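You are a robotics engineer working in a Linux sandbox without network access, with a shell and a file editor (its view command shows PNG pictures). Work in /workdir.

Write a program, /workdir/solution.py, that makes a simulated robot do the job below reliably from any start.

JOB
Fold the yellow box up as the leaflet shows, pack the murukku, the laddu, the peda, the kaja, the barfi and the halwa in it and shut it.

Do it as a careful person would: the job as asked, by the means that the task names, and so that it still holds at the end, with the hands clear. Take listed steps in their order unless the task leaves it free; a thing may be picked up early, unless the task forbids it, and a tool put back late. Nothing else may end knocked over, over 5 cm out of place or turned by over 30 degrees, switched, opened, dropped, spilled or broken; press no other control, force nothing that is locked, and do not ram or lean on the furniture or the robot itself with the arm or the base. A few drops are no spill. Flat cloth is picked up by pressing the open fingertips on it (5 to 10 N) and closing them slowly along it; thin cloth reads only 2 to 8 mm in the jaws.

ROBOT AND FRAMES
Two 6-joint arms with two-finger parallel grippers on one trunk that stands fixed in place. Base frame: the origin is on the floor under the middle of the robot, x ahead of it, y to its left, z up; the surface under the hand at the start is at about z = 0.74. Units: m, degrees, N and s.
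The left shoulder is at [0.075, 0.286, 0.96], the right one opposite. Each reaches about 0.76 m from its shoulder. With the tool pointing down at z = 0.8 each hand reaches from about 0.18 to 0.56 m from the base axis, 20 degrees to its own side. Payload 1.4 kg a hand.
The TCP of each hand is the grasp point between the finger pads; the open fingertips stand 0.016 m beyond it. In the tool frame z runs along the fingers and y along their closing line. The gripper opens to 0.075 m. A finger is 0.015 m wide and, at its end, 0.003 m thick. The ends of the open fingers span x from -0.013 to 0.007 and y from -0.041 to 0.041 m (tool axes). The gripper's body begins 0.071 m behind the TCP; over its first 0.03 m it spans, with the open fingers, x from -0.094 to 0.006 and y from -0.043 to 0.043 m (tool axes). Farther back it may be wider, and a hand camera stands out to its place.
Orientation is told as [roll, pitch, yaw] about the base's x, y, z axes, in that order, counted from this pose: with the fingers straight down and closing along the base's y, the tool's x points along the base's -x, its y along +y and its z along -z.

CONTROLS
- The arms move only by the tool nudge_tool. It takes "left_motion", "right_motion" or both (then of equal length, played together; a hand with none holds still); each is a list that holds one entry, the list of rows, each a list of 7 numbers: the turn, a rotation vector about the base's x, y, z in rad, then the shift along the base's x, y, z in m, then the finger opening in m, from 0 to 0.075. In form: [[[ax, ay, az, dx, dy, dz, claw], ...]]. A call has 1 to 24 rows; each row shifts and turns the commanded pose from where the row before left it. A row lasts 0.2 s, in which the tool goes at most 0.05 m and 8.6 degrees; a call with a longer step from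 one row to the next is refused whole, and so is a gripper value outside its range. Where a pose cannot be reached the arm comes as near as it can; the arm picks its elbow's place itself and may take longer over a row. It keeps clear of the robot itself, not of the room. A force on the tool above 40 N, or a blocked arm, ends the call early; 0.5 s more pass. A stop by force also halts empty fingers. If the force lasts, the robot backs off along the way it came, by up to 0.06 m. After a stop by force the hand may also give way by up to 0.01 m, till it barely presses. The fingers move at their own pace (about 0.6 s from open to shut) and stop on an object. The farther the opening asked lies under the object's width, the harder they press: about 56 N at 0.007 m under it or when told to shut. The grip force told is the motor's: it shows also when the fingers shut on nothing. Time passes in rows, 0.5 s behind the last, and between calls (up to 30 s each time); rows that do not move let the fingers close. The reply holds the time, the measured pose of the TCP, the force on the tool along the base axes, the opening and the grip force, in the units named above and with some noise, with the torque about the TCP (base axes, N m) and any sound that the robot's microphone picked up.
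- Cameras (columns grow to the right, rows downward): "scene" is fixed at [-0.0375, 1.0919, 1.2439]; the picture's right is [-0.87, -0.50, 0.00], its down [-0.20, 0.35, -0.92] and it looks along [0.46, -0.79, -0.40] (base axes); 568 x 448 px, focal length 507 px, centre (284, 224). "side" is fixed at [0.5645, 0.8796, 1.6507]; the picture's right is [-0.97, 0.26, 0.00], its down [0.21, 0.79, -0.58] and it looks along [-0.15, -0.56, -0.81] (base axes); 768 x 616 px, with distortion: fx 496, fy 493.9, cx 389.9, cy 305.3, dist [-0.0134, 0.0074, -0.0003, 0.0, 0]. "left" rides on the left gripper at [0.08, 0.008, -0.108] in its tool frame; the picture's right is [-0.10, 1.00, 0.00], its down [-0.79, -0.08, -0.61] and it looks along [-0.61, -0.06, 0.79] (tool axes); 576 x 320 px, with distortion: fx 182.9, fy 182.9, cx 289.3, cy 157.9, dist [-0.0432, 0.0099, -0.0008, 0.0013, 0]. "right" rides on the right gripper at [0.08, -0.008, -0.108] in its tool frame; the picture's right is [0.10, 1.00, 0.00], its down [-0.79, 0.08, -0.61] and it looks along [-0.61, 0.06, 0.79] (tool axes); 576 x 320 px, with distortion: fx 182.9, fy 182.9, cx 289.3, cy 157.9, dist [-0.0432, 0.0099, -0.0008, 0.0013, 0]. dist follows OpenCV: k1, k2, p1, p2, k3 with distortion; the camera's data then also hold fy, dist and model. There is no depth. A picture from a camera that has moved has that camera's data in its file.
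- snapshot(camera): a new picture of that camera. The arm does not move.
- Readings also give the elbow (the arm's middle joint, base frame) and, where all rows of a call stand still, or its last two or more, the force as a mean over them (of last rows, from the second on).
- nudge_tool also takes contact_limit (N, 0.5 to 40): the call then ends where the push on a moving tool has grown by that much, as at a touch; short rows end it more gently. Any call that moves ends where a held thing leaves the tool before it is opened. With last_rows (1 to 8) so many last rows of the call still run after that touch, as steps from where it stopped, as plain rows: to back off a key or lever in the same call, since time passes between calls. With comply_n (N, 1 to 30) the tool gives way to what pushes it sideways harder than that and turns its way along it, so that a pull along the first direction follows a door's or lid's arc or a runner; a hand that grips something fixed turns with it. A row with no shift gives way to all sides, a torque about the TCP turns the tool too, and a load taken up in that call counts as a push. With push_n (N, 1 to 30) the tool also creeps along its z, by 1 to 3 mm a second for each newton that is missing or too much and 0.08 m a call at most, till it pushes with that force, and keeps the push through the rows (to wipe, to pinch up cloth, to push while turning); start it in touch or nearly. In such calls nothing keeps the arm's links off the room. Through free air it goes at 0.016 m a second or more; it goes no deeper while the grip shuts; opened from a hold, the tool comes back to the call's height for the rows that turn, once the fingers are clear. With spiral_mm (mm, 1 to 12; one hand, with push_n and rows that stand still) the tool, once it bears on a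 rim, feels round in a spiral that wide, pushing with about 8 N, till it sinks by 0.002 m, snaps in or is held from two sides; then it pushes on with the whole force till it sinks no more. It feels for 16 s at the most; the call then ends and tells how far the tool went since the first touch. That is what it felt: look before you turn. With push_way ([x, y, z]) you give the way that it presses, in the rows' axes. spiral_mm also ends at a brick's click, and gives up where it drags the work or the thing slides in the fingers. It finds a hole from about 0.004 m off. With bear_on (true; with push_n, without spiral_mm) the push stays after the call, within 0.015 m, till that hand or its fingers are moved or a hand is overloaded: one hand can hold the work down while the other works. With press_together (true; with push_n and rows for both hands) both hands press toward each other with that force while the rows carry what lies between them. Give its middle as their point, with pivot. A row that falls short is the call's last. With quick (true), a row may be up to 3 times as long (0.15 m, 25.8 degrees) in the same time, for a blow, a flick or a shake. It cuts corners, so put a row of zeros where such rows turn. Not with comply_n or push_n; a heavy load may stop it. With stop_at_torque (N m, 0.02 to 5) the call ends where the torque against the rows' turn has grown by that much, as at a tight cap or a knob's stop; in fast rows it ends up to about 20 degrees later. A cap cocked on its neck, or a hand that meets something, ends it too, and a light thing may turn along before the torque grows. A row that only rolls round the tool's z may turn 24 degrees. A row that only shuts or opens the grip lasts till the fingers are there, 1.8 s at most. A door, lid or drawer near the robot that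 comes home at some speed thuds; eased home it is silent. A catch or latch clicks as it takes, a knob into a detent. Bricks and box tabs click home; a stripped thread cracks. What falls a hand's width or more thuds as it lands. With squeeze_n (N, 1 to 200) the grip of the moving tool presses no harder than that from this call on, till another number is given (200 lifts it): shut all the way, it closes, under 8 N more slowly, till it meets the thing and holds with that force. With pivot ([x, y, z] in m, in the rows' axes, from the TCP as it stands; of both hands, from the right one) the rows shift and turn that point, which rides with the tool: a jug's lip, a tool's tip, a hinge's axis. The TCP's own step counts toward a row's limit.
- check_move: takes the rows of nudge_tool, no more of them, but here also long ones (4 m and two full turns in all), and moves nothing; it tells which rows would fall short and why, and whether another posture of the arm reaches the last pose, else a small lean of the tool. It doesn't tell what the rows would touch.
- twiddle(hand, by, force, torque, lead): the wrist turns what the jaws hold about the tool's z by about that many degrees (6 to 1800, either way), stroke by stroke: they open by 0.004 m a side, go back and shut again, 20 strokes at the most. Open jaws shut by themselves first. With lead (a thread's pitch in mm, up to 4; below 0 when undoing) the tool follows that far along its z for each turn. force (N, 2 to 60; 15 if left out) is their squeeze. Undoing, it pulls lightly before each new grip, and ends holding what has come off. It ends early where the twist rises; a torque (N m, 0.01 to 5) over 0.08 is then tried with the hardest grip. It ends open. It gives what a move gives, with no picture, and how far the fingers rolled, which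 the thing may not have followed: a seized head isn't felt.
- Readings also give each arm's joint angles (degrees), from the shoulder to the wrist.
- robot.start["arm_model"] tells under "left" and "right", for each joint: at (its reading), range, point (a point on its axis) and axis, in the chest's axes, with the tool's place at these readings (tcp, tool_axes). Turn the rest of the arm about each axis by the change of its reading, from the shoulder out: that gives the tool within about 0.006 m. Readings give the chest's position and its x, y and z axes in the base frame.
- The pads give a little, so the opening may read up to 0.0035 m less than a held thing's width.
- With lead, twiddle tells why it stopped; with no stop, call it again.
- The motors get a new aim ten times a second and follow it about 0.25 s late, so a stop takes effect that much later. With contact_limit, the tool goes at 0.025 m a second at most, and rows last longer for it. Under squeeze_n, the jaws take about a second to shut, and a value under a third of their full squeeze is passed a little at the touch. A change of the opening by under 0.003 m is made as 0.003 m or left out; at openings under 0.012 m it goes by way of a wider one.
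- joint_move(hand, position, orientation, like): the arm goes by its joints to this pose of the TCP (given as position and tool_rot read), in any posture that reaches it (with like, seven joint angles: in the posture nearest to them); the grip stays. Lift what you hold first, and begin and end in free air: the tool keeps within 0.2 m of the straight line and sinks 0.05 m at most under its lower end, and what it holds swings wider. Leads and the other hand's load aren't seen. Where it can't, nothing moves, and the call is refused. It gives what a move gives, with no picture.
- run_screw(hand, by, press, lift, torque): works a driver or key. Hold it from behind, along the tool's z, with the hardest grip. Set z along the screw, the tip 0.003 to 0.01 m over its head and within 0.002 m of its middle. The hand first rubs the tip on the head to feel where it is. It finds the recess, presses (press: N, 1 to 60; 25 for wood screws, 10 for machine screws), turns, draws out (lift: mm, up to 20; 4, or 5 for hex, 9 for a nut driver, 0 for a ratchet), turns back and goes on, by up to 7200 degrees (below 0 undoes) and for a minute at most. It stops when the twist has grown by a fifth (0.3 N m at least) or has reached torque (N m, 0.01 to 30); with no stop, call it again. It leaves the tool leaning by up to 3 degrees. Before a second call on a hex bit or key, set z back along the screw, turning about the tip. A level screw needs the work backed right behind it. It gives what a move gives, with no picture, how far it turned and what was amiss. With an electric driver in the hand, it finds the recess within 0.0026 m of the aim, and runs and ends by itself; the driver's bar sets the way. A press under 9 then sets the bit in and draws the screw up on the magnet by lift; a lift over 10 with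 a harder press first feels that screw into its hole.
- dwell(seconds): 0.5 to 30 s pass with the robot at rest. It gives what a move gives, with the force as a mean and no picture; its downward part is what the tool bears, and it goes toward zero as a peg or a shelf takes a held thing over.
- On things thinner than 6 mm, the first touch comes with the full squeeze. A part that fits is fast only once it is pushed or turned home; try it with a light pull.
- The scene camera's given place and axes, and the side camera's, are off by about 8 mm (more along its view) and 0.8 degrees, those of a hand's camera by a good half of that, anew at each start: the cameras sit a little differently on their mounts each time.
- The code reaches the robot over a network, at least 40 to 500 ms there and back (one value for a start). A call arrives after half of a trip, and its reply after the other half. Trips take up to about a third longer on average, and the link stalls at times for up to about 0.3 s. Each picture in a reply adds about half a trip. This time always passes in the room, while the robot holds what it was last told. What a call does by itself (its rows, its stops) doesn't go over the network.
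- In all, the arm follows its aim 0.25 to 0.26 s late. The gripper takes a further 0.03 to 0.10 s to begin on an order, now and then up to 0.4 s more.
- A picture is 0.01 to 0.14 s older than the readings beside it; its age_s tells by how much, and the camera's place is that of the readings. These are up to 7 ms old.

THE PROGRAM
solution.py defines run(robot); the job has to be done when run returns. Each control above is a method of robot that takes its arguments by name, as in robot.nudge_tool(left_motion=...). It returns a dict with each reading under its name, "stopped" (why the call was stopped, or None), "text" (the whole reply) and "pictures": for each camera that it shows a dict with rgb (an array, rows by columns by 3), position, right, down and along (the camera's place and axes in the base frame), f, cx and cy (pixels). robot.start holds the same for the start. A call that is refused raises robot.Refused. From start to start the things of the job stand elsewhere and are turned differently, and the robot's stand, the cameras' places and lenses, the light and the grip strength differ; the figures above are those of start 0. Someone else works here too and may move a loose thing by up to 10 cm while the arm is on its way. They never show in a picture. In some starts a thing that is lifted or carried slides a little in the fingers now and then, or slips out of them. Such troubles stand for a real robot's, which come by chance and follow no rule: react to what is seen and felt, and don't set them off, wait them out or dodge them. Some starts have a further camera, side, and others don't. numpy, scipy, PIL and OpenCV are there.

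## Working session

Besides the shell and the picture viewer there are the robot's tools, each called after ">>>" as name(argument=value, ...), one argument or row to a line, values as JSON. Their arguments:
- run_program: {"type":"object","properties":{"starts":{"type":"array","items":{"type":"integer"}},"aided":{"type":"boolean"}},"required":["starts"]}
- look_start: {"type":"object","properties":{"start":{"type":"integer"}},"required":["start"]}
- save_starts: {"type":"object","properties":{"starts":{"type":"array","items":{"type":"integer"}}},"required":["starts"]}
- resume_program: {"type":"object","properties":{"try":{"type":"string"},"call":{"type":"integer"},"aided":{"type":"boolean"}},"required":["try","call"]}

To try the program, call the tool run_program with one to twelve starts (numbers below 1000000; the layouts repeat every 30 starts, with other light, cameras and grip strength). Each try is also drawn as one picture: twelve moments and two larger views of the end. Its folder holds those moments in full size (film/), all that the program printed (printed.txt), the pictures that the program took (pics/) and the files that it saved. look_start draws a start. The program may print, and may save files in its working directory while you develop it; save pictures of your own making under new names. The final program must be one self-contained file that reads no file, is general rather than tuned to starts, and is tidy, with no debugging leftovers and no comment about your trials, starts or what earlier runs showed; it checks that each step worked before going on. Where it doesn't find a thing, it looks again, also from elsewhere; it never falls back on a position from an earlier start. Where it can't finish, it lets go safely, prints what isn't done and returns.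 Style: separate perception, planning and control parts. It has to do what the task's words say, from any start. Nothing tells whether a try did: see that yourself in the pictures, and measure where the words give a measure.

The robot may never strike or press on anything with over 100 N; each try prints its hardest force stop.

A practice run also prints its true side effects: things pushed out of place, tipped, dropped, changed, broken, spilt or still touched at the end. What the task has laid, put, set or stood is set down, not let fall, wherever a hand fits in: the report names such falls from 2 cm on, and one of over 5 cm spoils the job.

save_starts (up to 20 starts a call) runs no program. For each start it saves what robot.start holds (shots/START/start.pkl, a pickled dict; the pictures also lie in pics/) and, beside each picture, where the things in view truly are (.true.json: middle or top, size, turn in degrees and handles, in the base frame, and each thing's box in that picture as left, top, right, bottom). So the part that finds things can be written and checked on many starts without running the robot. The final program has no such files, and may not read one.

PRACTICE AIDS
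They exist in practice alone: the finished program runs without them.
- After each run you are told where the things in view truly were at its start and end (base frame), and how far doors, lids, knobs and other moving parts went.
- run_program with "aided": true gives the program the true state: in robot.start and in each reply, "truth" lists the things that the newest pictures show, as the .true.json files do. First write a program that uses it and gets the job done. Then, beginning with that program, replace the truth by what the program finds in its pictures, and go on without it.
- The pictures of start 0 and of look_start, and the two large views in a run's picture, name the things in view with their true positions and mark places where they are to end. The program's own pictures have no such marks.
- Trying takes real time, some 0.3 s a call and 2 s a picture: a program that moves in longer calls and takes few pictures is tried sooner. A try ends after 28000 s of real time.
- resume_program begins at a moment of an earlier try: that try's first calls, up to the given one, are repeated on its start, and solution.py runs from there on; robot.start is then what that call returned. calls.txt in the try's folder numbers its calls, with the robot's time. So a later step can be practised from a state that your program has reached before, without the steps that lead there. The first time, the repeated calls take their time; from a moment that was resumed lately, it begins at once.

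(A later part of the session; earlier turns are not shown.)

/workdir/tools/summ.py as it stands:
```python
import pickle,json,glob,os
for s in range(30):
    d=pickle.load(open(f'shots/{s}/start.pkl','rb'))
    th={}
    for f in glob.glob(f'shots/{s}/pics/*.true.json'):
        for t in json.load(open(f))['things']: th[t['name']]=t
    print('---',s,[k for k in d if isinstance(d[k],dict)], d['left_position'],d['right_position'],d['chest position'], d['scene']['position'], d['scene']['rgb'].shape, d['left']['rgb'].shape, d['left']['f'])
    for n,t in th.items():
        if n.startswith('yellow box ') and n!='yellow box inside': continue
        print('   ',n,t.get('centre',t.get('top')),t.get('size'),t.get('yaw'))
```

```bash
cd /workdir; python3 -c "
import pickle
d=pickle.load(open('shots/0/start.pkl','rb'))
print(list(d.keys()))
"; sed -i "s/d\['scene'\]/d['pictures']['scene']/g; s/d\['left'\]/d['pictures']['left']/g; s/\[k for k in d if isinstance(d\[k\],dict)\]/list(d['pictures'])/" tools/summ.py; python3 tools/summ.py;  python3 -c "
import pickle,numpy as np,cv2
for cam in ['scene','side','left','right']:
  for part in range(2):
    ims=[]
    for s in range(part*15,part*15+15):
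        d=pickle.load(open(f'shots/{s}/start.pkl','rb'))['pictures']
        im=d[cam]['rgb'] if cam in d else np.zeros((10,10,3),np.uint8)
        im=cv2.resize(im,(480,360) if cam in('scene','side') else (480,270)).copy()
        cv2.putText(im,str(s),(5,25),0,0.8,(255,0,0),2)
        ims.append(im)
    ims.append(ims[0]*0)
    M=np.vstack([np.hstack(ims[i*4:i*4+4]) for i in range(4)])
    cv2.imwrite(f'view/{cam}{part}.png',M[:,:,::-1])
"
```

```text
['stopped', 'text', 't', 'left_position', 'left_tool_rot', 'left_force', 'left_moment', 'left_grip_width', 'left_grasp_force', 'left_joint angles', 'left_elbow', 'right_position', 'right_tool_rot', 'right_force', 'right_moment', 'right_grip_width', 'right_grasp_force', 'right_joint angles', 'right_elbow', 'chest position', 'chest axes', 'pictures', 'arm_model']
--- 0 ['scene', 'right', 'left', 'side'] [0.2656, 0.0702, 1.0109] [0.3245, -0.2256, 0.9862] [-0.0001, -0.0, 0.9599] [-0.0375  1.0919  1.2439] (448, 568, 3) (320, 576, 3) 182.9
    yellow box [0.322, 0.145, 0.741] [0.193, 0.173, 0.003] -96.0
    murukku [0.346, -0.096, 0.753] [0.05, 0.05, 0.017] -106.0
    yellow box inside [0.323, 0.144, 0.743] [0.166, 0.136] -96.0
    laddu [0.344, -0.186, 0.761] [0.037, 0.037, 0.034] -99.0
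    peda [0.432, -0.097, 0.753] [0.042, 0.042, 0.018] -92.0
    kaja [0.43, -0.187, 0.753] [0.038, 0.029, 0.019] -85.0
    barfi [0.518, -0.099, 0.753] [0.04, 0.04, 0.018] -78.0
    halwa [0.516, -0.189, 0.754] [0.044, 0.03, 0.02] -71.0
    pink tray [0.431, -0.142, 0.747] [0.2, 0.28, 0.014] -91.0
    dishcloth [0.356, -0.447, 0.759] None None
--- 1 ['scene', 'right', 'left', 'side'] [0.3554, 0.1707, 0.9513] [0.2853, -0.4357, 1.0202] [-0.0002, 0.0001, 0.9598] [-0.2236  1.9428  1.1855] (448, 568, 3) (320, 576, 3) 182.9
    yellow box [0.296, 0.237, 0.741] [0.193, 0.173, 0.003] -68.0
    murukku [0.344, 0.005, 0.753] [0.05, 0.05, 0.017] -105.0
    yellow box inside [0.298, 0.238, 0.743] [0.166, 0.136] -68.0
    laddu [0.344, -0.085, 0.761] [0.037, 0.037, 0.034] -98.0
    peda [0.43, 0.005, 0.753] [0.042, 0.042, 0.018] -91.0
    kaja [0.43, -0.085, 0.753] [0.038, 0.029, 0.019] -84.0
    barfi [0.516, 0.005, 0.753] [0.04, 0.04, 0.018] -77.0
    halwa [0.516, -0.085, 0.754] [0.044, 0.03, 0.02] -70.0
    dishcloth [0.356, -0.347, 0.759] None None
--- 2 ['scene', 'right', 'left', 'side'] [0.3094, 0.119, 0.9502] [0.357, -0.1684, 0.9509] [-0.0, 0.0001, 0.96] [0.0953 1.4881 1.3787] (448, 568, 3) (320, 576, 3) 182.9
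    yellow box [0.44, 0.181, 0.741] [0.193, 0.173, 0.003] -91.0
    murukku [0.446, -0.048, 0.753] [0.05, 0.05, 0.017] -103.0
    yellow box inside [0.442, 0.181, 0.743] [0.166, 0.136] -91.0
    laddu [0.448, -0.138, 0.761] [0.037, 0.037, 0.034] -96.0
    peda [0.531, -0.045, 0.753] [0.042, 0.042, 0.018] -89.0
    kaja [0.534, -0.135, 0.753] [0.038, 0.029, 0.019] -82.0
    barfi [0.617, -0.043, 0.753] [0.04, 0.04, 0.018] -75.0
    halwa [0.62, -0.133, 0.754] [0.044, 0.03, 0.02] -68.0
    pink tray [0.533, -0.09, 0.747] [0.2, 0.28, 0.014] -88.0
--- 3 ['scene', 'right', 'left', 'side'] [0.306, 0.1282, 0.9498] [0.2659, -0.4625, 0.987] [0.0001, -0.0001, 0.9599] [ 0.3324 -0.9175  1.0949] (448, 568, 3) (320, 576, 3) 182.9
    yellow box [0.392, 0.19, 0.741] [0.193, 0.173, 0.003] -76.0
    murukku [0.463, -0.043, 0.753] [0.05, 0.05, 0.017] -106.0
    yellow box inside [0.394, 0.191, 0.743] [0.166, 0.136] -76.0
    laddu [0.461, -0.133, 0.761] [0.037, 0.037, 0.034] -99.0
    peda [0.549, -0.045, 0.753] [0.042, 0.042, 0.018] -92.0
    kaja [0.547, -0.135, 0.753] [0.038, 0.029, 0.019] -85.0
    barfi [0.635, -0.047, 0.753] [0.04, 0.04, 0.018] -78.0
    halwa [0.633, -0.137, 0.754] [0.044, 0.03, 0.02] -71.0
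--- 4 ['scene', 'right', 'left', 'side'] [0.2562, 0.0861, 1.0011] [0.3258, -0.5207, 0.9525] [-0.0001, 0.0, 0.9602] [0.159  1.2118 1.1911] (448, 568, 3) (320, 576, 3) 182.9
    yellow box [0.367, 0.193, 0.741] [0.193, 0.173, 0.003] -80.0
    murukku [0.394, -0.044, 0.753] [0.05, 0.05, 0.017] -106.0
    yellow box inside [0.369, 0.193, 0.743] [0.166, 0.136] -80.0
    laddu [0.392, -0.134, 0.761] [0.037, 0.037, 0.034] -99.0
    peda [0.48, -0.046, 0.753] [0.042, 0.042, 0.018] -92.0
    kaja [0.478, -0.136, 0.753] [0.038, 0.029, 0.019] -85.0
    barfi [0.566, -0.048, 0.753] [0.04, 0.04, 0.018] -78.0
    halwa [0.564, -0.138, 0.754] [0.044, 0.03, 0.02] -71.0
    dishcloth [0.406, -0.397, 0.759] None None
--- 5 ['scene', 'right', 'left', 'side'] [0.3189, 0.0886, 0.9516] [0.3277, -0.2238, 0.9501] [0.0002, -0.0001, 0.9599] [-0.131   0.9328  1.2732] (448, 568, 3) (320, 576, 3) 182.9
    yellow box [0.417, 0.126, 0.741] [0.193, 0.173, 0.003] -90.0
    murukku [0.394, -0.095, 0.753] [0.05, 0.05, 0.017] -105.0
    yellow box inside [0.419, 0.126, 0.743] [0.166, 0.136] -90.0
    laddu [0.394, -0.185, 0.761] [0.037, 0.037, 0.034] -98.0
    peda [0.48, -0.095, 0.753] [0.042, 0.042, 0.018] -91.0
    kaja [0.48, -0.185, 0.753] [0.038, 0.029, 0.019] -84.0
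    barfi [0.566, -0.095, 0.753] [0.04, 0.04, 0.018] -77.0
    halwa [0.566, -0.185, 0.754] [0.044, 0.03, 0.02] -70.0
    pink tray [0.48, -0.14, 0.747] [0.2, 0.28, 0.014] -90.0
--- 6 ['scene', 'right', 'left', 'side'] [0.3127, 0.1106, 0.9513] [0.2893, -0.1643, 1.0134] [0.0002, -0.0001, 0.96] [-0.1167  1.4765  1.3271] (448, 568, 3) (320, 576, 3) 182.9
    yellow box [0.366, 0.212, 0.741] [0.193, 0.173, 0.003] -106.0
    murukku [0.344, -0.045, 0.753] [0.05, 0.05, 0.017] -105.0
    yellow box inside [0.367, 0.211, 0.743] [0.166, 0.136] -106.0
    laddu [0.344, -0.135, 0.761] [0.037, 0.037, 0.034] -98.0
    peda [0.43, -0.045, 0.753] [0.042, 0.042, 0.018] -91.0
    kaja [0.43, -0.135, 0.753] [0.038, 0.029, 0.019] -84.0
    barfi [0.516, -0.045, 0.753] [0.04, 0.04, 0.018] -77.0
    halwa [0.516, -0.135, 0.754] [0.044, 0.03, 0.02] -70.0
    pink tray [0.43, -0.09, 0.747] [0.2, 0.28, 0.014] -90.0
--- 7 ['scene', 'right', 'left', 'side'] [0.3077, 0.135, 1.0124] [0.3571, -0.1669, 0.9506] [0.0002, 0.0001, 0.9601] [-0.0383  1.1146  1.1904] (448, 568, 3) (320, 576, 3) 182.9
    yellow box [0.421, 0.207, 0.741] [0.193, 0.173, 0.003] -91.0
    murukku [0.394, -0.045, 0.753] [0.05, 0.05, 0.017] -105.0
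    yellow box inside [0.423, 0.207, 0.743] [0.166, 0.136] -91.0
    laddu [0.394, -0.135, 0.761] [0.037, 0.037, 0.034] -98.0
    peda [0.48, -0.045, 0.753] [0.042, 0.042, 0.018] -91.0
    kaja [0.48, -0.135, 0.753] [0.038, 0.029, 0.019] -84.0
    barfi [0.566, -0.045, 0.753] [0.04, 0.04, 0.018] -77.0
    halwa [0.566, -0.135, 0.754] [0.044, 0.03, 0.02] -70.0
    pink tray [0.48, -0.09, 0.747] [0.2, 0.28, 0.014] -90.0
    dishcloth [0.406, -0.397, 0.759] None None
--- 8 ['scene', 'right', 'left', 'side'] [0.2703, 0.0042, 0.9533] [0.2725, -0.2883, 0.9489] [-0.0, -0.0, 0.96] [0.2518 1.1119 1.168 ] (448, 568, 3) (320, 576, 3) 182.9
    yellow box [0.361, 0.054, 0.741] [0.193, 0.173, 0.003] -96.0
    murukku [0.359, -0.191, 0.753] [0.05, 0.05, 0.017] -108.0
    yellow box inside [0.362, 0.054, 0.743] [0.166, 0.136] -96.0
    laddu [0.354, -0.28, 0.761] [0.037, 0.037, 0.034] -101.0
    peda [0.445, -0.196, 0.753] [0.042, 0.042, 0.018] -94.0
    kaja [0.44, -0.285, 0.753] [0.038, 0.029, 0.019] -87.0
    barfi [0.531, -0.201, 0.753] [0.04, 0.04, 0.018] -80.0
    halwa [0.526, -0.29, 0.754] [0.044, 0.03, 0.02] -73.0
    pink tray [0.443, -0.241, 0.747] [0.2, 0.28, 0.014] -93.0
--- 9 ['scene', 'right', 'left', 'side'] [0.2703, 0.041, 0.9527] [0.3121, -0.2406, 0.9501] [-0.0001, -0.0001, 0.9601] [0.021  1.0945 1.2283] (448, 568, 3) (320, 576, 3) 182.9
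    yellow box [0.363, 0.128, 0.741] [0.193, 0.173, 0.003] -82.0
    murukku [0.351, -0.092, 0.753] [0.05, 0.05, 0.017] -106.0
    yellow box inside [0.364, 0.128, 0.743] [0.166, 0.136] -82.0
    laddu [0.349, -0.181, 0.761] [0.037, 0.037, 0.034] -99.0
    peda [0.437, -0.093, 0.753] [0.042, 0.042, 0.018] -92.0
    kaja [0.435, -0.183, 0.753] [0.038, 0.029, 0.019] -85.0
    barfi [0.523, -0.095, 0.753] [0.04, 0.04, 0.018] -78.0
    halwa [0.521, -0.185, 0.754] [0.044, 0.03, 0.02] -71.0
    pink tray [0.436, -0.138, 0.747] [0.2, 0.28, 0.014] -91.0
    dishcloth [0.356, -0.447, 0.759] None None
--- 10 ['scene', 'right', 'left', 'side'] [0.2949, 0.1613, 0.9946] [0.3035, -0.1365, 0.9991] [0.0, 0.0, 0.9599] [-0.1105  1.1452  1.1274] (448, 568, 3) (320, 576, 3) 182.9
    yellow box [0.339, 0.229, 0.741] [0.193, 0.173, 0.003] -77.0
    murukku [0.342, 0.001, 0.753] [0.05, 0.05, 0.017] -99.0
    yellow box inside [0.341, 0.229, 0.743] [0.166, 0.136] -77.0
    laddu [0.351, -0.088, 0.761] [0.037, 0.037, 0.034] -92.0
    peda [0.427, 0.01, 0.753] [0.042, 0.042, 0.018] -85.0
    kaja [0.436, -0.08, 0.753] [0.038, 0.029, 0.019] -78.0
    barfi [0.513, 0.018, 0.753] [0.04, 0.04, 0.018] -71.0
    halwa [0.522, -0.071, 0.754] [0.044, 0.03, 0.02] -64.0
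    pink tray [0.432, -0.035, 0.747] [0.2, 0.28, 0.014] -84.0
--- 11 ['scene', 'right', 'left', 'side'] [0.2578, 0.091, 1.0102] [0.3243, -0.2231, 0.9975] [0.0, 0.0, 0.9599] [0.0855 1.1244 1.2533] (448, 568, 3) (320, 576, 3) 182.9
    yellow box [0.33, 0.158, 0.741] [0.193, 0.173, 0.003] -74.0
    murukku [0.344, -0.095, 0.753] [0.05, 0.05, 0.017] -105.0
    yellow box inside [0.332, 0.158, 0.743] [0.166, 0.136] -74.0
    laddu [0.344, -0.185, 0.761] [0.037, 0.037, 0.034] -98.0
    peda [0.43, -0.095, 0.753] [0.042, 0.042, 0.018] -91.0
    kaja [0.43, -0.185, 0.753] [0.038, 0.029, 0.019] -84.0
    barfi [0.516, -0.095, 0.753] [0.04, 0.04, 0.018] -77.0
    halwa [0.516, -0.185, 0.754] [0.044, 0.03, 0.02] -70.0
    pink tray [0.43, -0.14, 0.747] [0.2, 0.28, 0.014] -90.0
--- 12 ['scene', 'right', 'left', 'side'] [0.2687, -0.0197, 0.9548] [0.2798, -0.2827, 0.9723] [0.0002, -0.0002, 0.96] [0.1782 1.0357 1.2975] (448, 568, 3) (320, 576, 3) 182.9
    yellow box [0.322, 0.02, 0.741] [0.193, 0.173, 0.003] -83.0
    murukku [0.358, -0.198, 0.753] [0.05, 0.05, 0.017] -102.0
    yellow box inside [0.323, 0.02, 0.743] [0.166, 0.136] -83.0
    laddu [0.362, -0.288, 0.761] [0.037, 0.037, 0.034] -95.0
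    peda [0.444, -0.193, 0.753] [0.042, 0.042, 0.018] -88.0
    kaja [0.448, -0.283, 0.753] [0.038, 0.029, 0.019] -81.0
    barfi [0.529, -0.189, 0.753] [0.04, 0.04, 0.018] -74.0
    halwa [0.534, -0.279, 0.754] [0.044, 0.03, 0.02] -67.0
--- 13 ['scene', 'right', 'left', 'side'] [0.2717, 0.034, 0.9524] [0.2059, -0.5181, 0.9711] [0.0001, 0.0001, 0.96] [ 0.7062 -1.3097  1.1793] (448, 568, 3) (320, 576, 3) 182.9
    yellow box [0.382, 0.035, 0.741] [0.193, 0.173, 0.003] -88.0
    murukku [0.414, -0.193, 0.753] [0.05, 0.05, 0.017] -103.0
    yellow box inside [0.384, 0.035, 0.743] [0.166, 0.136] -88.0
    laddu [0.416, -0.283, 0.761] [0.037, 0.037, 0.034] -96.0
    peda [0.5, -0.19, 0.753] [0.042, 0.042, 0.018] -89.0
    kaja [0.502, -0.28, 0.753] [0.038, 0.029, 0.019] -82.0
    barfi [0.585, -0.188, 0.753] [0.04, 0.04, 0.018] -75.0
    halwa [0.588, -0.278, 0.754] [0.044, 0.03, 0.02] -68.0
    dishcloth [0.406, -0.546, 0.759] None None
--- 14 ['scene', 'right', 'left', 'side'] [0.2722, 0.0006, 0.9539] [0.3687, -0.2822, 0.9508] [-0.0, -0.0, 0.96] [-0.0358  0.9617  1.1981] (448, 568, 3) (320, 576, 3) 182.9
    yellow box [0.374, 0.035, 0.741] [0.193, 0.173, 0.003] -94.0
    murukku [0.391, -0.2, 0.753] [0.05, 0.05, 0.017] -104.0
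    yellow box inside [0.376, 0.035, 0.743] [0.166, 0.136] -94.0
    laddu [0.393, -0.29, 0.761] [0.037, 0.037, 0.034] -97.0
    peda [0.477, -0.198, 0.753] [0.042, 0.042, 0.018] -90.0
    kaja [0.479, -0.288, 0.753] [0.038, 0.029, 0.019] -83.0
    barfi [0.563, -0.195, 0.753] [0.04, 0.04, 0.018] -76.0
    halwa [0.565, -0.285, 0.754] [0.044, 0.03, 0.02] -69.0
    pink tray [0.478, -0.243, 0.747] [0.2, 0.28, 0.014] -89.0
--- 15 ['scene', 'right', 'left', 'side'] [0.2663, 0.0583, 0.9876] [0.3199, -0.284, 1.0069] [0.0001, 0.0001, 0.9598] [0.2103 1.0038 1.2401] (448, 568, 3) (320, 576, 3) 182.9
    yellow box [0.4, 0.052, 0.741] [0.193, 0.173, 0.003] -78.0
    murukku [0.444, -0.195, 0.753] [0.05, 0.05, 0.017] -105.0
    yellow box inside [0.402, 0.052, 0.743] [0.166, 0.136] -78.0
    laddu [0.444, -0.285, 0.761] [0.037, 0.037, 0.034] -98.0
    peda [0.53, -0.195, 0.753] [0.042, 0.042, 0.018] -91.0
    kaja [0.53, -0.285, 0.753] [0.038, 0.029, 0.019] -84.0
    barfi [0.616, -0.195, 0.753] [0.04, 0.04, 0.018] -77.0
    halwa [0.616, -0.285, 0.754] [0.044, 0.03, 0.02] -70.0
    pink tray [0.53, -0.24, 0.747] [0.2, 0.28, 0.014] -90.0
--- 16 ['scene', 'right', 'left', 'side'] [0.2675, 0.06, 0.9713] [0.3127, -0.2396, 0.95] [-0.0001, 0.0, 0.9601] [0.277  1.1646 1.137 ] (448, 568, 3) (320, 576, 3) 182.9
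    yellow box [0.357, 0.077, 0.741] [0.193, 0.173, 0.003] -96.0
    murukku [0.34, -0.141, 0.753] [0.05, 0.05, 0.017] -107.0
    yellow box inside [0.359, 0.077, 0.743] [0.166, 0.136] -96.0
    laddu [0.338, -0.231, 0.761] [0.037, 0.037, 0.034] -100.0
    peda [0.426, -0.143, 0.753] [0.042, 0.042, 0.018] -93.0
    kaja [0.424, -0.233, 0.753] [0.038, 0.029, 0.019] -86.0
    barfi [0.512, -0.146, 0.753] [0.04, 0.04, 0.018] -79.0
    halwa [0.51, -0.236, 0.754] [0.044, 0.03, 0.02] -72.0
    pink tray [0.425, -0.188, 0.747] [0.2, 0.28, 0.014] -92.0
--- 17 ['scene', 'right', 'left', 'side'] [0.2728, 0.0229, 0.9862] [0.3001, -0.2573, 0.9497] [-0.0, -0.0001, 0.96] [ 0.7112 -0.7635  1.105 ] (448, 568, 3) (320, 576, 3) 182.9
    yellow box [0.361, 0.094, 0.741] [0.193, 0.173, 0.003] -87.0
    murukku [0.344, -0.145, 0.753] [0.05, 0.05, 0.017] -105.0
    yellow box inside [0.363, 0.094, 0.743] [0.166, 0.136] -87.0
    laddu [0.344, -0.235, 0.761] [0.037, 0.037, 0.034] -98.0
    peda [0.43, -0.145, 0.753] [0.042, 0.042, 0.018] -91.0
    kaja [0.43, -0.235, 0.753] [0.038, 0.029, 0.019] -84.0
    barfi [0.516, -0.145, 0.753] [0.04, 0.04, 0.018] -77.0
    halwa [0.516, -0.235, 0.754] [0.044, 0.03, 0.02] -70.0
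    pink tray [0.43, -0.19, 0.747] [0.2, 0.28, 0.014] -90.0
    dishcloth [0.356, -0.497, 0.759] None None
--- 18 ['scene', 'right', 'left', 'side'] [0.3235, 0.2297, 0.9499] [0.3177, -0.0946, 0.951] [-0.0001, -0.0002, 0.96] [0.2194 1.2675 1.2576] (448, 568, 3) (320, 576, 3) 182.9
    yellow box [0.414, 0.252, 0.741] [0.193, 0.173, 0.003] -95.0
    murukku [0.414, 0.005, 0.753] [0.05, 0.05, 0.017] -107.0
    yellow box inside [0.416, 0.252, 0.743] [0.166, 0.136] -95.0
    laddu [0.41, -0.085, 0.761] [0.037, 0.037, 0.034] -100.0
    peda [0.5, 0.001, 0.753] [0.042, 0.042, 0.018] -93.0
    kaja [0.496, -0.089, 0.753] [0.038, 0.029, 0.019] -86.0
    barfi [0.585, -0.002, 0.753] [0.04, 0.04, 0.018] -79.0
    halwa [0.582, -0.092, 0.754] [0.044, 0.03, 0.02] -72.0
    pink tray [0.498, -0.044, 0.747] [0.2, 0.28, 0.014] -92.0
--- 19 ['scene', 'right', 'left', 'side'] [0.3064, 0.1268, 0.9513] [0.3154, -0.5325, 0.9518] [-0.0, 0.0001, 0.9599] [-0.0886  0.9761  1.3004] (448, 568, 3) (320, 576, 3) 182.9
    yellow box [0.429, 0.189, 0.741] [0.193, 0.173, 0.003] -78.0
    murukku [0.444, -0.045, 0.753] [0.05, 0.05, 0.017] -105.0
    yellow box inside [0.43, 0.19, 0.743] [0.166, 0.136] -78.0
    laddu [0.444, -0.135, 0.761] [0.037, 0.037, 0.034] -98.0
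    peda [0.53, -0.045, 0.753] [0.042, 0.042, 0.018] -91.0
    kaja [0.53, -0.135, 0.753] [0.038, 0.029, 0.019] -84.0
    barfi [0.616, -0.045, 0.753] [0.04, 0.04, 0.018] -77.0
    halwa [0.616, -0.135, 0.754] [0.044, 0.03, 0.02] -70.0
    dishcloth [0.456, -0.397, 0.759] None None
--- 20 ['scene', 'right', 'left', 'side'] [0.3443, 0.1949, 0.9504] [0.3599, -0.16, 0.9511] [-0.0001, 0.0, 0.96] [0.0567 1.655  1.1213] (448, 568, 3) (320, 576, 3) 182.9
    yellow box [0.348, 0.247, 0.741] [0.193, 0.173, 0.003] -88.0
    murukku [0.395, -0.01, 0.753] [0.05, 0.05, 0.017] -96.0
    yellow box inside [0.349, 0.247, 0.743] [0.166, 0.136] -88.0
    laddu [0.409, -0.098, 0.761] [0.037, 0.037, 0.034] -89.0
    peda [0.48, 0.004, 0.753] [0.042, 0.042, 0.018] -82.0
    kaja [0.494, -0.085, 0.753] [0.038, 0.029, 0.019] -75.0
    barfi [0.565, 0.018, 0.753] [0.04, 0.04, 0.018] -68.0
    halwa [0.579, -0.071, 0.754] [0.044, 0.03, 0.02] -61.0
    dishcloth [0.406, -0.347, 0.759] None None
--- 21 ['scene', 'right', 'left', 'side'] [0.2653, 0.0538, 0.9535] [0.2769, -0.5696, 0.9516] [-0.0001, -0.0, 0.9598] [-0.1756  1.2164  1.4643] (448, 568, 3) (320, 576, 3) 182.9
    yellow box [0.395, 0.086, 0.741] [0.193, 0.173, 0.003] -68.0
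    murukku [0.444, -0.145, 0.753] [0.05, 0.05, 0.017] -105.0
    yellow box inside [0.397, 0.087, 0.743] [0.166, 0.136] -68.0
    laddu [0.444, -0.235, 0.761] [0.037, 0.037, 0.034] -98.0
    peda [0.53, -0.145, 0.753] [0.042, 0.042, 0.018] -91.0
    kaja [0.53, -0.235, 0.753] [0.038, 0.029, 0.019] -84.0
    barfi [0.616, -0.145, 0.753] [0.04, 0.04, 0.018] -77.0
    halwa [0.616, -0.235, 0.754] [0.044, 0.03, 0.02] -70.0
    dishcloth [0.456, -0.497, 0.759] None None
--- 22 ['scene', 'right', 'left', 'side'] [0.2582, 0.0935, 1.0082] [0.344, -0.1906, 0.9502] [-0.0, 0.0, 0.96] [-0.0572  1.0076  1.0903] (448, 568, 3) (320, 576, 3) 182.9
    yellow box [0.445, 0.159, 0.741] [0.193, 0.173, 0.003] -80.0
    murukku [0.456, -0.091, 0.753] [0.05, 0.05, 0.017] -106.0
    yellow box inside [0.446, 0.16, 0.743] [0.166, 0.136] -80.0
    laddu [0.454, -0.181, 0.761] [0.037, 0.037, 0.034] -99.0
    peda [0.542, -0.093, 0.753] [0.042, 0.042, 0.018] -92.0
    kaja [0.54, -0.183, 0.753] [0.038, 0.029, 0.019] -85.0
    barfi [0.628, -0.095, 0.753] [0.04, 0.04, 0.018] -78.0
    halwa [0.625, -0.185, 0.754] [0.044, 0.03, 0.02] -71.0
    pink tray [0.541, -0.138, 0.747] [0.2, 0.28, 0.014] -91.0
    dishcloth [0.456, -0.447, 0.759] None None
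--- 23 ['scene', 'right', 'left', 'side'] [0.2697, 0.0143, 0.9537] [0.3237, -0.3506, 1.0067] [0.0001, -0.0001, 0.9601] [ 0.361  -0.8219  1.102 ] (448, 568, 3) (320, 576, 3) 182.9
    yellow box [0.318, 0.036, 0.741] [0.193, 0.173, 0.003] -86.0
    murukku [0.344, -0.195, 0.753] [0.05, 0.05, 0.017] -105.0
    yellow box inside [0.32, 0.036, 0.743] [0.166, 0.136] -86.0
    laddu [0.344, -0.285, 0.761] [0.037, 0.037, 0.034] -98.0
    peda [0.43, -0.195, 0.753] [0.042, 0.042, 0.018] -91.0
    kaja [0.43, -0.285, 0.753] [0.038, 0.029, 0.019] -84.0
    barfi [0.516, -0.195, 0.753] [0.04, 0.04, 0.018] -77.0
    halwa [0.516, -0.285, 0.754] [0.044, 0.03, 0.02] -70.0
--- 24 ['scene', 'right', 'left', 'side'] [0.3059, 0.1358, 0.9509] [0.2708, -0.4436, 0.9805] [-0.0001, -0.0, 0.9599] [0.0173 1.2164 1.0773] (448, 568, 3) (320, 576, 3) 182.9
    yellow box [0.305, 0.247, 0.741] [0.193, 0.173, 0.003] -80.0
    murukku [0.362, 0.005, 0.753] [0.05, 0.05, 0.017] -104.0
    yellow box inside [0.306, 0.248, 0.743] [0.166, 0.136] -80.0
    laddu [0.363, -0.085, 0.761] [0.037, 0.037, 0.034] -97.0
    peda [0.448, 0.006, 0.753] [0.042, 0.042, 0.018] -90.0
    kaja [0.449, -0.084, 0.753] [0.038, 0.029, 0.019] -83.0
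    barfi [0.534, 0.007, 0.753] [0.04, 0.04, 0.018] -76.0
    halwa [0.535, -0.083, 0.754] [0.044, 0.03, 0.02] -69.0
    dishcloth [0.356, -0.347, 0.759] None None
--- 25 ['scene', 'right', 'left', 'side'] [0.3222, 0.0771, 0.9536] [0.3246, -0.2905, 0.9502] [0.0001, -0.0, 0.96] [0.2992 1.1409 1.082 ] (448, 568, 3) (320, 576, 3) 182.9
    yellow box [0.359, 0.074, 0.741] [0.193, 0.173, 0.003] -93.0
    murukku [0.394, -0.145, 0.753] [0.05, 0.05, 0.017] -105.0
    yellow box inside [0.361, 0.074, 0.743] [0.166, 0.136] -93.0
    laddu [0.394, -0.235, 0.761] [0.037, 0.037, 0.034] -98.0
    peda [0.48, -0.145, 0.753] [0.042, 0.042, 0.018] -91.0
    kaja [0.48, -0.235, 0.753] [0.038, 0.029, 0.019] -84.0
    barfi [0.566, -0.145, 0.753] [0.04, 0.04, 0.018] -77.0
    halwa [0.566, -0.235, 0.754] [0.044, 0.03, 0.02] -70.0
--- 26 ['scene', 'right', 'left', 'side'] [0.2658, 0.0504, 0.9762] [0.3209, -0.2277, 0.9504] [-0.0001, 0.0, 0.9601] [0.0234 1.0208 1.2033] (448, 568, 3) (320, 576, 3) 182.9
    yellow box [0.408, 0.092, 0.741] [0.193, 0.173, 0.003] -79.0
    murukku [0.394, -0.145, 0.753] [0.05, 0.05, 0.017] -105.0
    yellow box inside [0.409, 0.092, 0.743] [0.166, 0.136] -79.0
    laddu [0.394, -0.235, 0.761] [0.037, 0.037, 0.034] -98.0
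    peda [0.48, -0.145, 0.753] [0.042, 0.042, 0.018] -91.0
    kaja [0.48, -0.235, 0.753] [0.038, 0.029, 0.019] -84.0
    barfi [0.566, -0.145, 0.753] [0.04, 0.04, 0.018] -77.0
    halwa [0.566, -0.235, 0.754] [0.044, 0.03, 0.02] -70.0
    pink tray [0.48, -0.19, 0.747] [0.2, 0.28, 0.014] -90.0
--- 27 ['scene', 'right', 'left', 'side'] [0.3103, 0.116, 0.9517] [0.2944, -0.1575, 1.0129] [0.0001, 0.0, 0.9601] [0.0933 1.2337 1.0873] (448, 568, 3) (320, 576, 3) 182.9
    yellow box [0.423, 0.19, 0.741] [0.193, 0.173, 0.003] -76.0
    murukku [0.394, -0.045, 0.753] [0.05, 0.05, 0.017] -105.0
    yellow box inside [0.425, 0.191, 0.743] [0.166, 0.136] -76.0
    laddu [0.394, -0.135, 0.761] [0.037, 0.037, 0.034] -98.0
    peda [0.48, -0.045, 0.753] [0.042, 0.042, 0.018] -91.0
    kaja [0.48, -0.135, 0.753] [0.038, 0.029, 0.019] -84.0
    barfi [0.566, -0.045, 0.753] [0.04, 0.04, 0.018] -77.0
    halwa [0.566, -0.135, 0.754] [0.044, 0.03, 0.02] -70.0
--- 28 ['scene', 'right', 'left', 'side'] [0.3482, 0.1906, 0.9513] [0.352, -0.1759, 0.9505] [-0.0001, -0.0, 0.9601] [0.025  1.5064 1.372 ] (448, 568, 3) (320, 576, 3) 182.9
    yellow box [0.381, 0.189, 0.741] [0.193, 0.173, 0.003] -100.0
    murukku [0.394, -0.045, 0.753] [0.05, 0.05, 0.017] -105.0
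    yellow box inside [0.383, 0.189, 0.743] [0.166, 0.136] -100.0
    laddu [0.394, -0.135, 0.761] [0.037, 0.037, 0.034] -98.0
    peda [0.48, -0.045, 0.753] [0.042, 0.042, 0.018] -91.0
    kaja [0.48, -0.135, 0.753] [0.038, 0.029, 0.019] -84.0
    barfi [0.566, -0.045, 0.753] [0.04, 0.04, 0.018] -77.0
    halwa [0.566, -0.135, 0.754] [0.044, 0.03, 0.02] -70.0
--- 29 ['scene', 'right', 'left', 'side'] [0.3038, 0.1443, 1.0062] [0.2973, -0.1498, 1.009] [0.0, -0.0001, 0.96] [0.5026 1.2002 1.3212] (448, 568, 3) (320, 576, 3) 182.9
    yellow box [0.354, 0.194, 0.741] [0.193, 0.173, 0.003] -85.0
    murukku [0.344, -0.045, 0.753] [0.05, 0.05, 0.017] -105.0
    yellow box inside [0.355, 0.194, 0.743] [0.166, 0.136] -85.0
    laddu [0.344, -0.135, 0.761] [0.037, 0.037, 0.034] -98.0
    peda [0.43, -0.045, 0.753] [0.042, 0.042, 0.018] -91.0
    kaja [0.43, -0.135, 0.753] [0.038, 0.029, 0.019] -84.0
    barfi [0.516, -0.045, 0.753] [0.04, 0.04, 0.018] -77.0
    halwa [0.516, -0.135, 0.754] [0.044, 0.03, 0.02] -70.0
    pink tray [0.43, -0.09, 0.747] [0.2, 0.28, 0.014] -90.0
```

View /workdir/view/scene0.png

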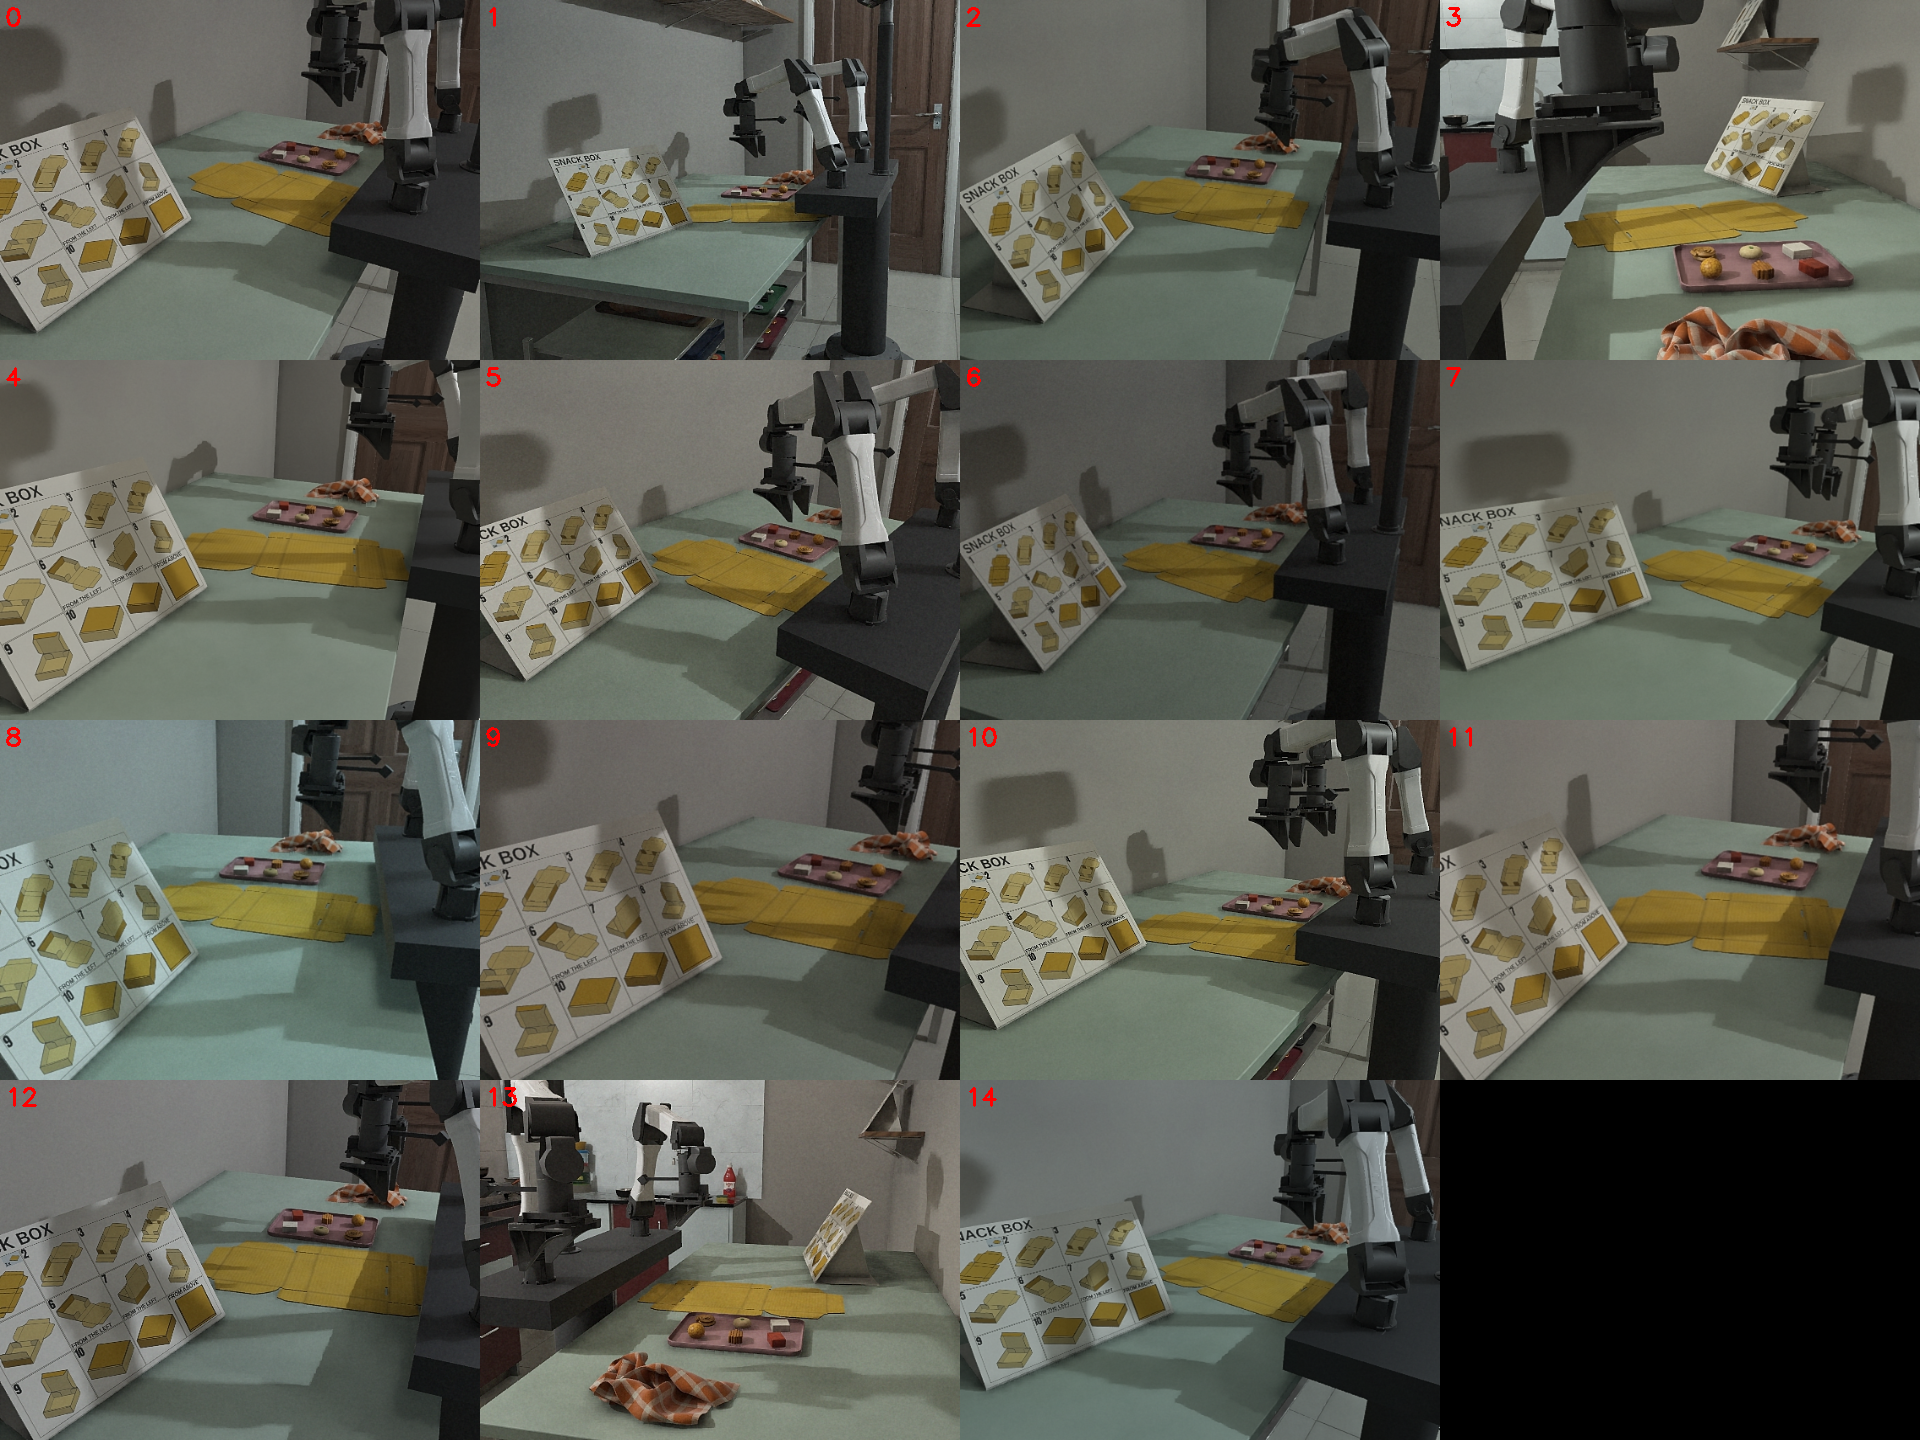

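View /workdir/view/side0.png

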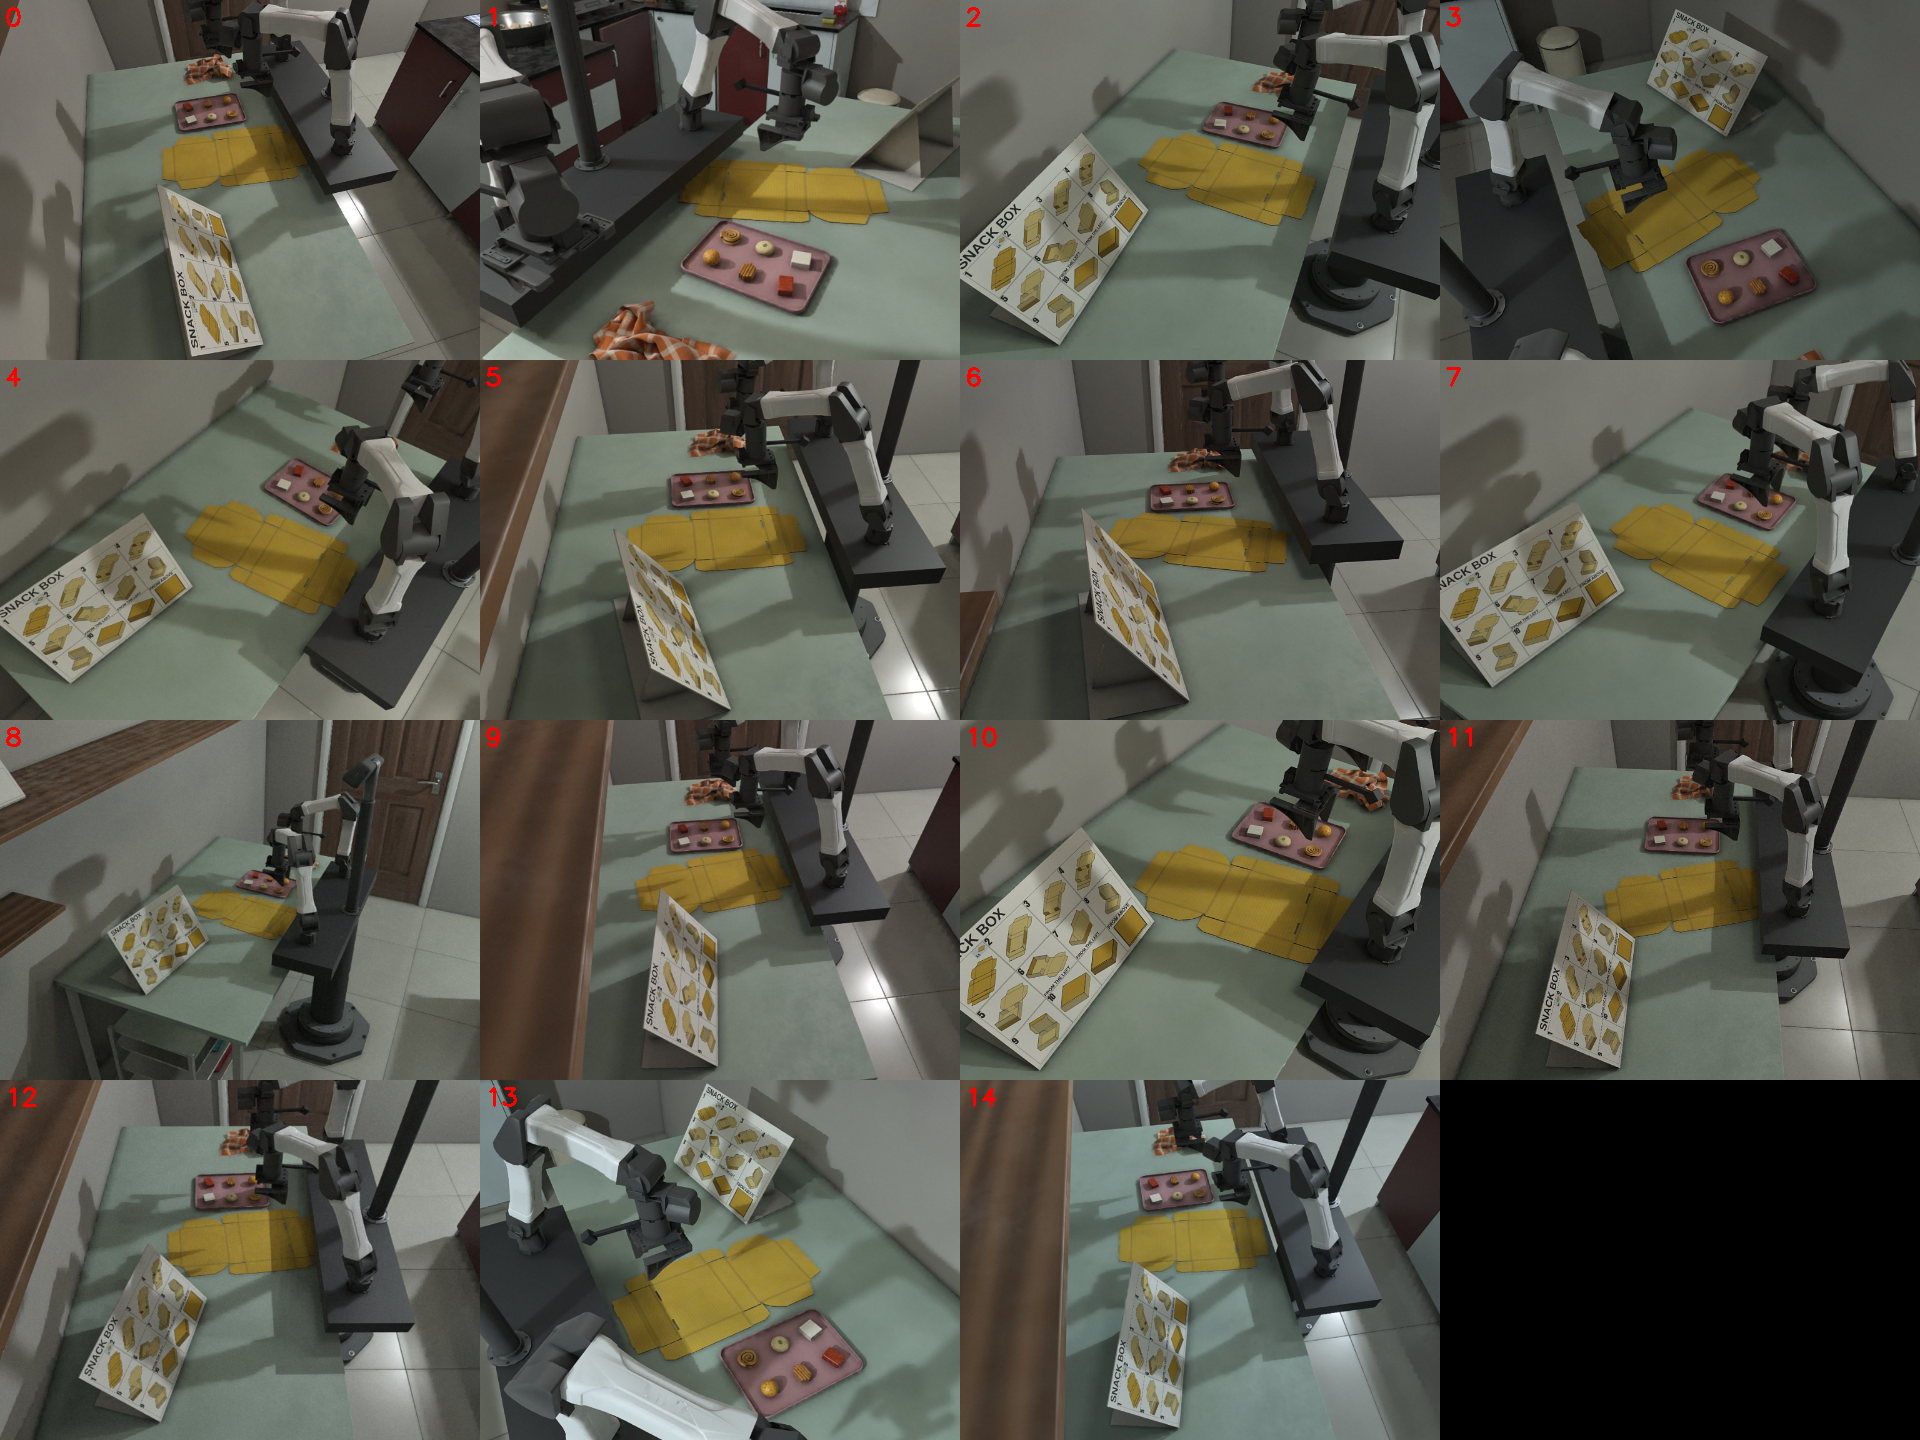

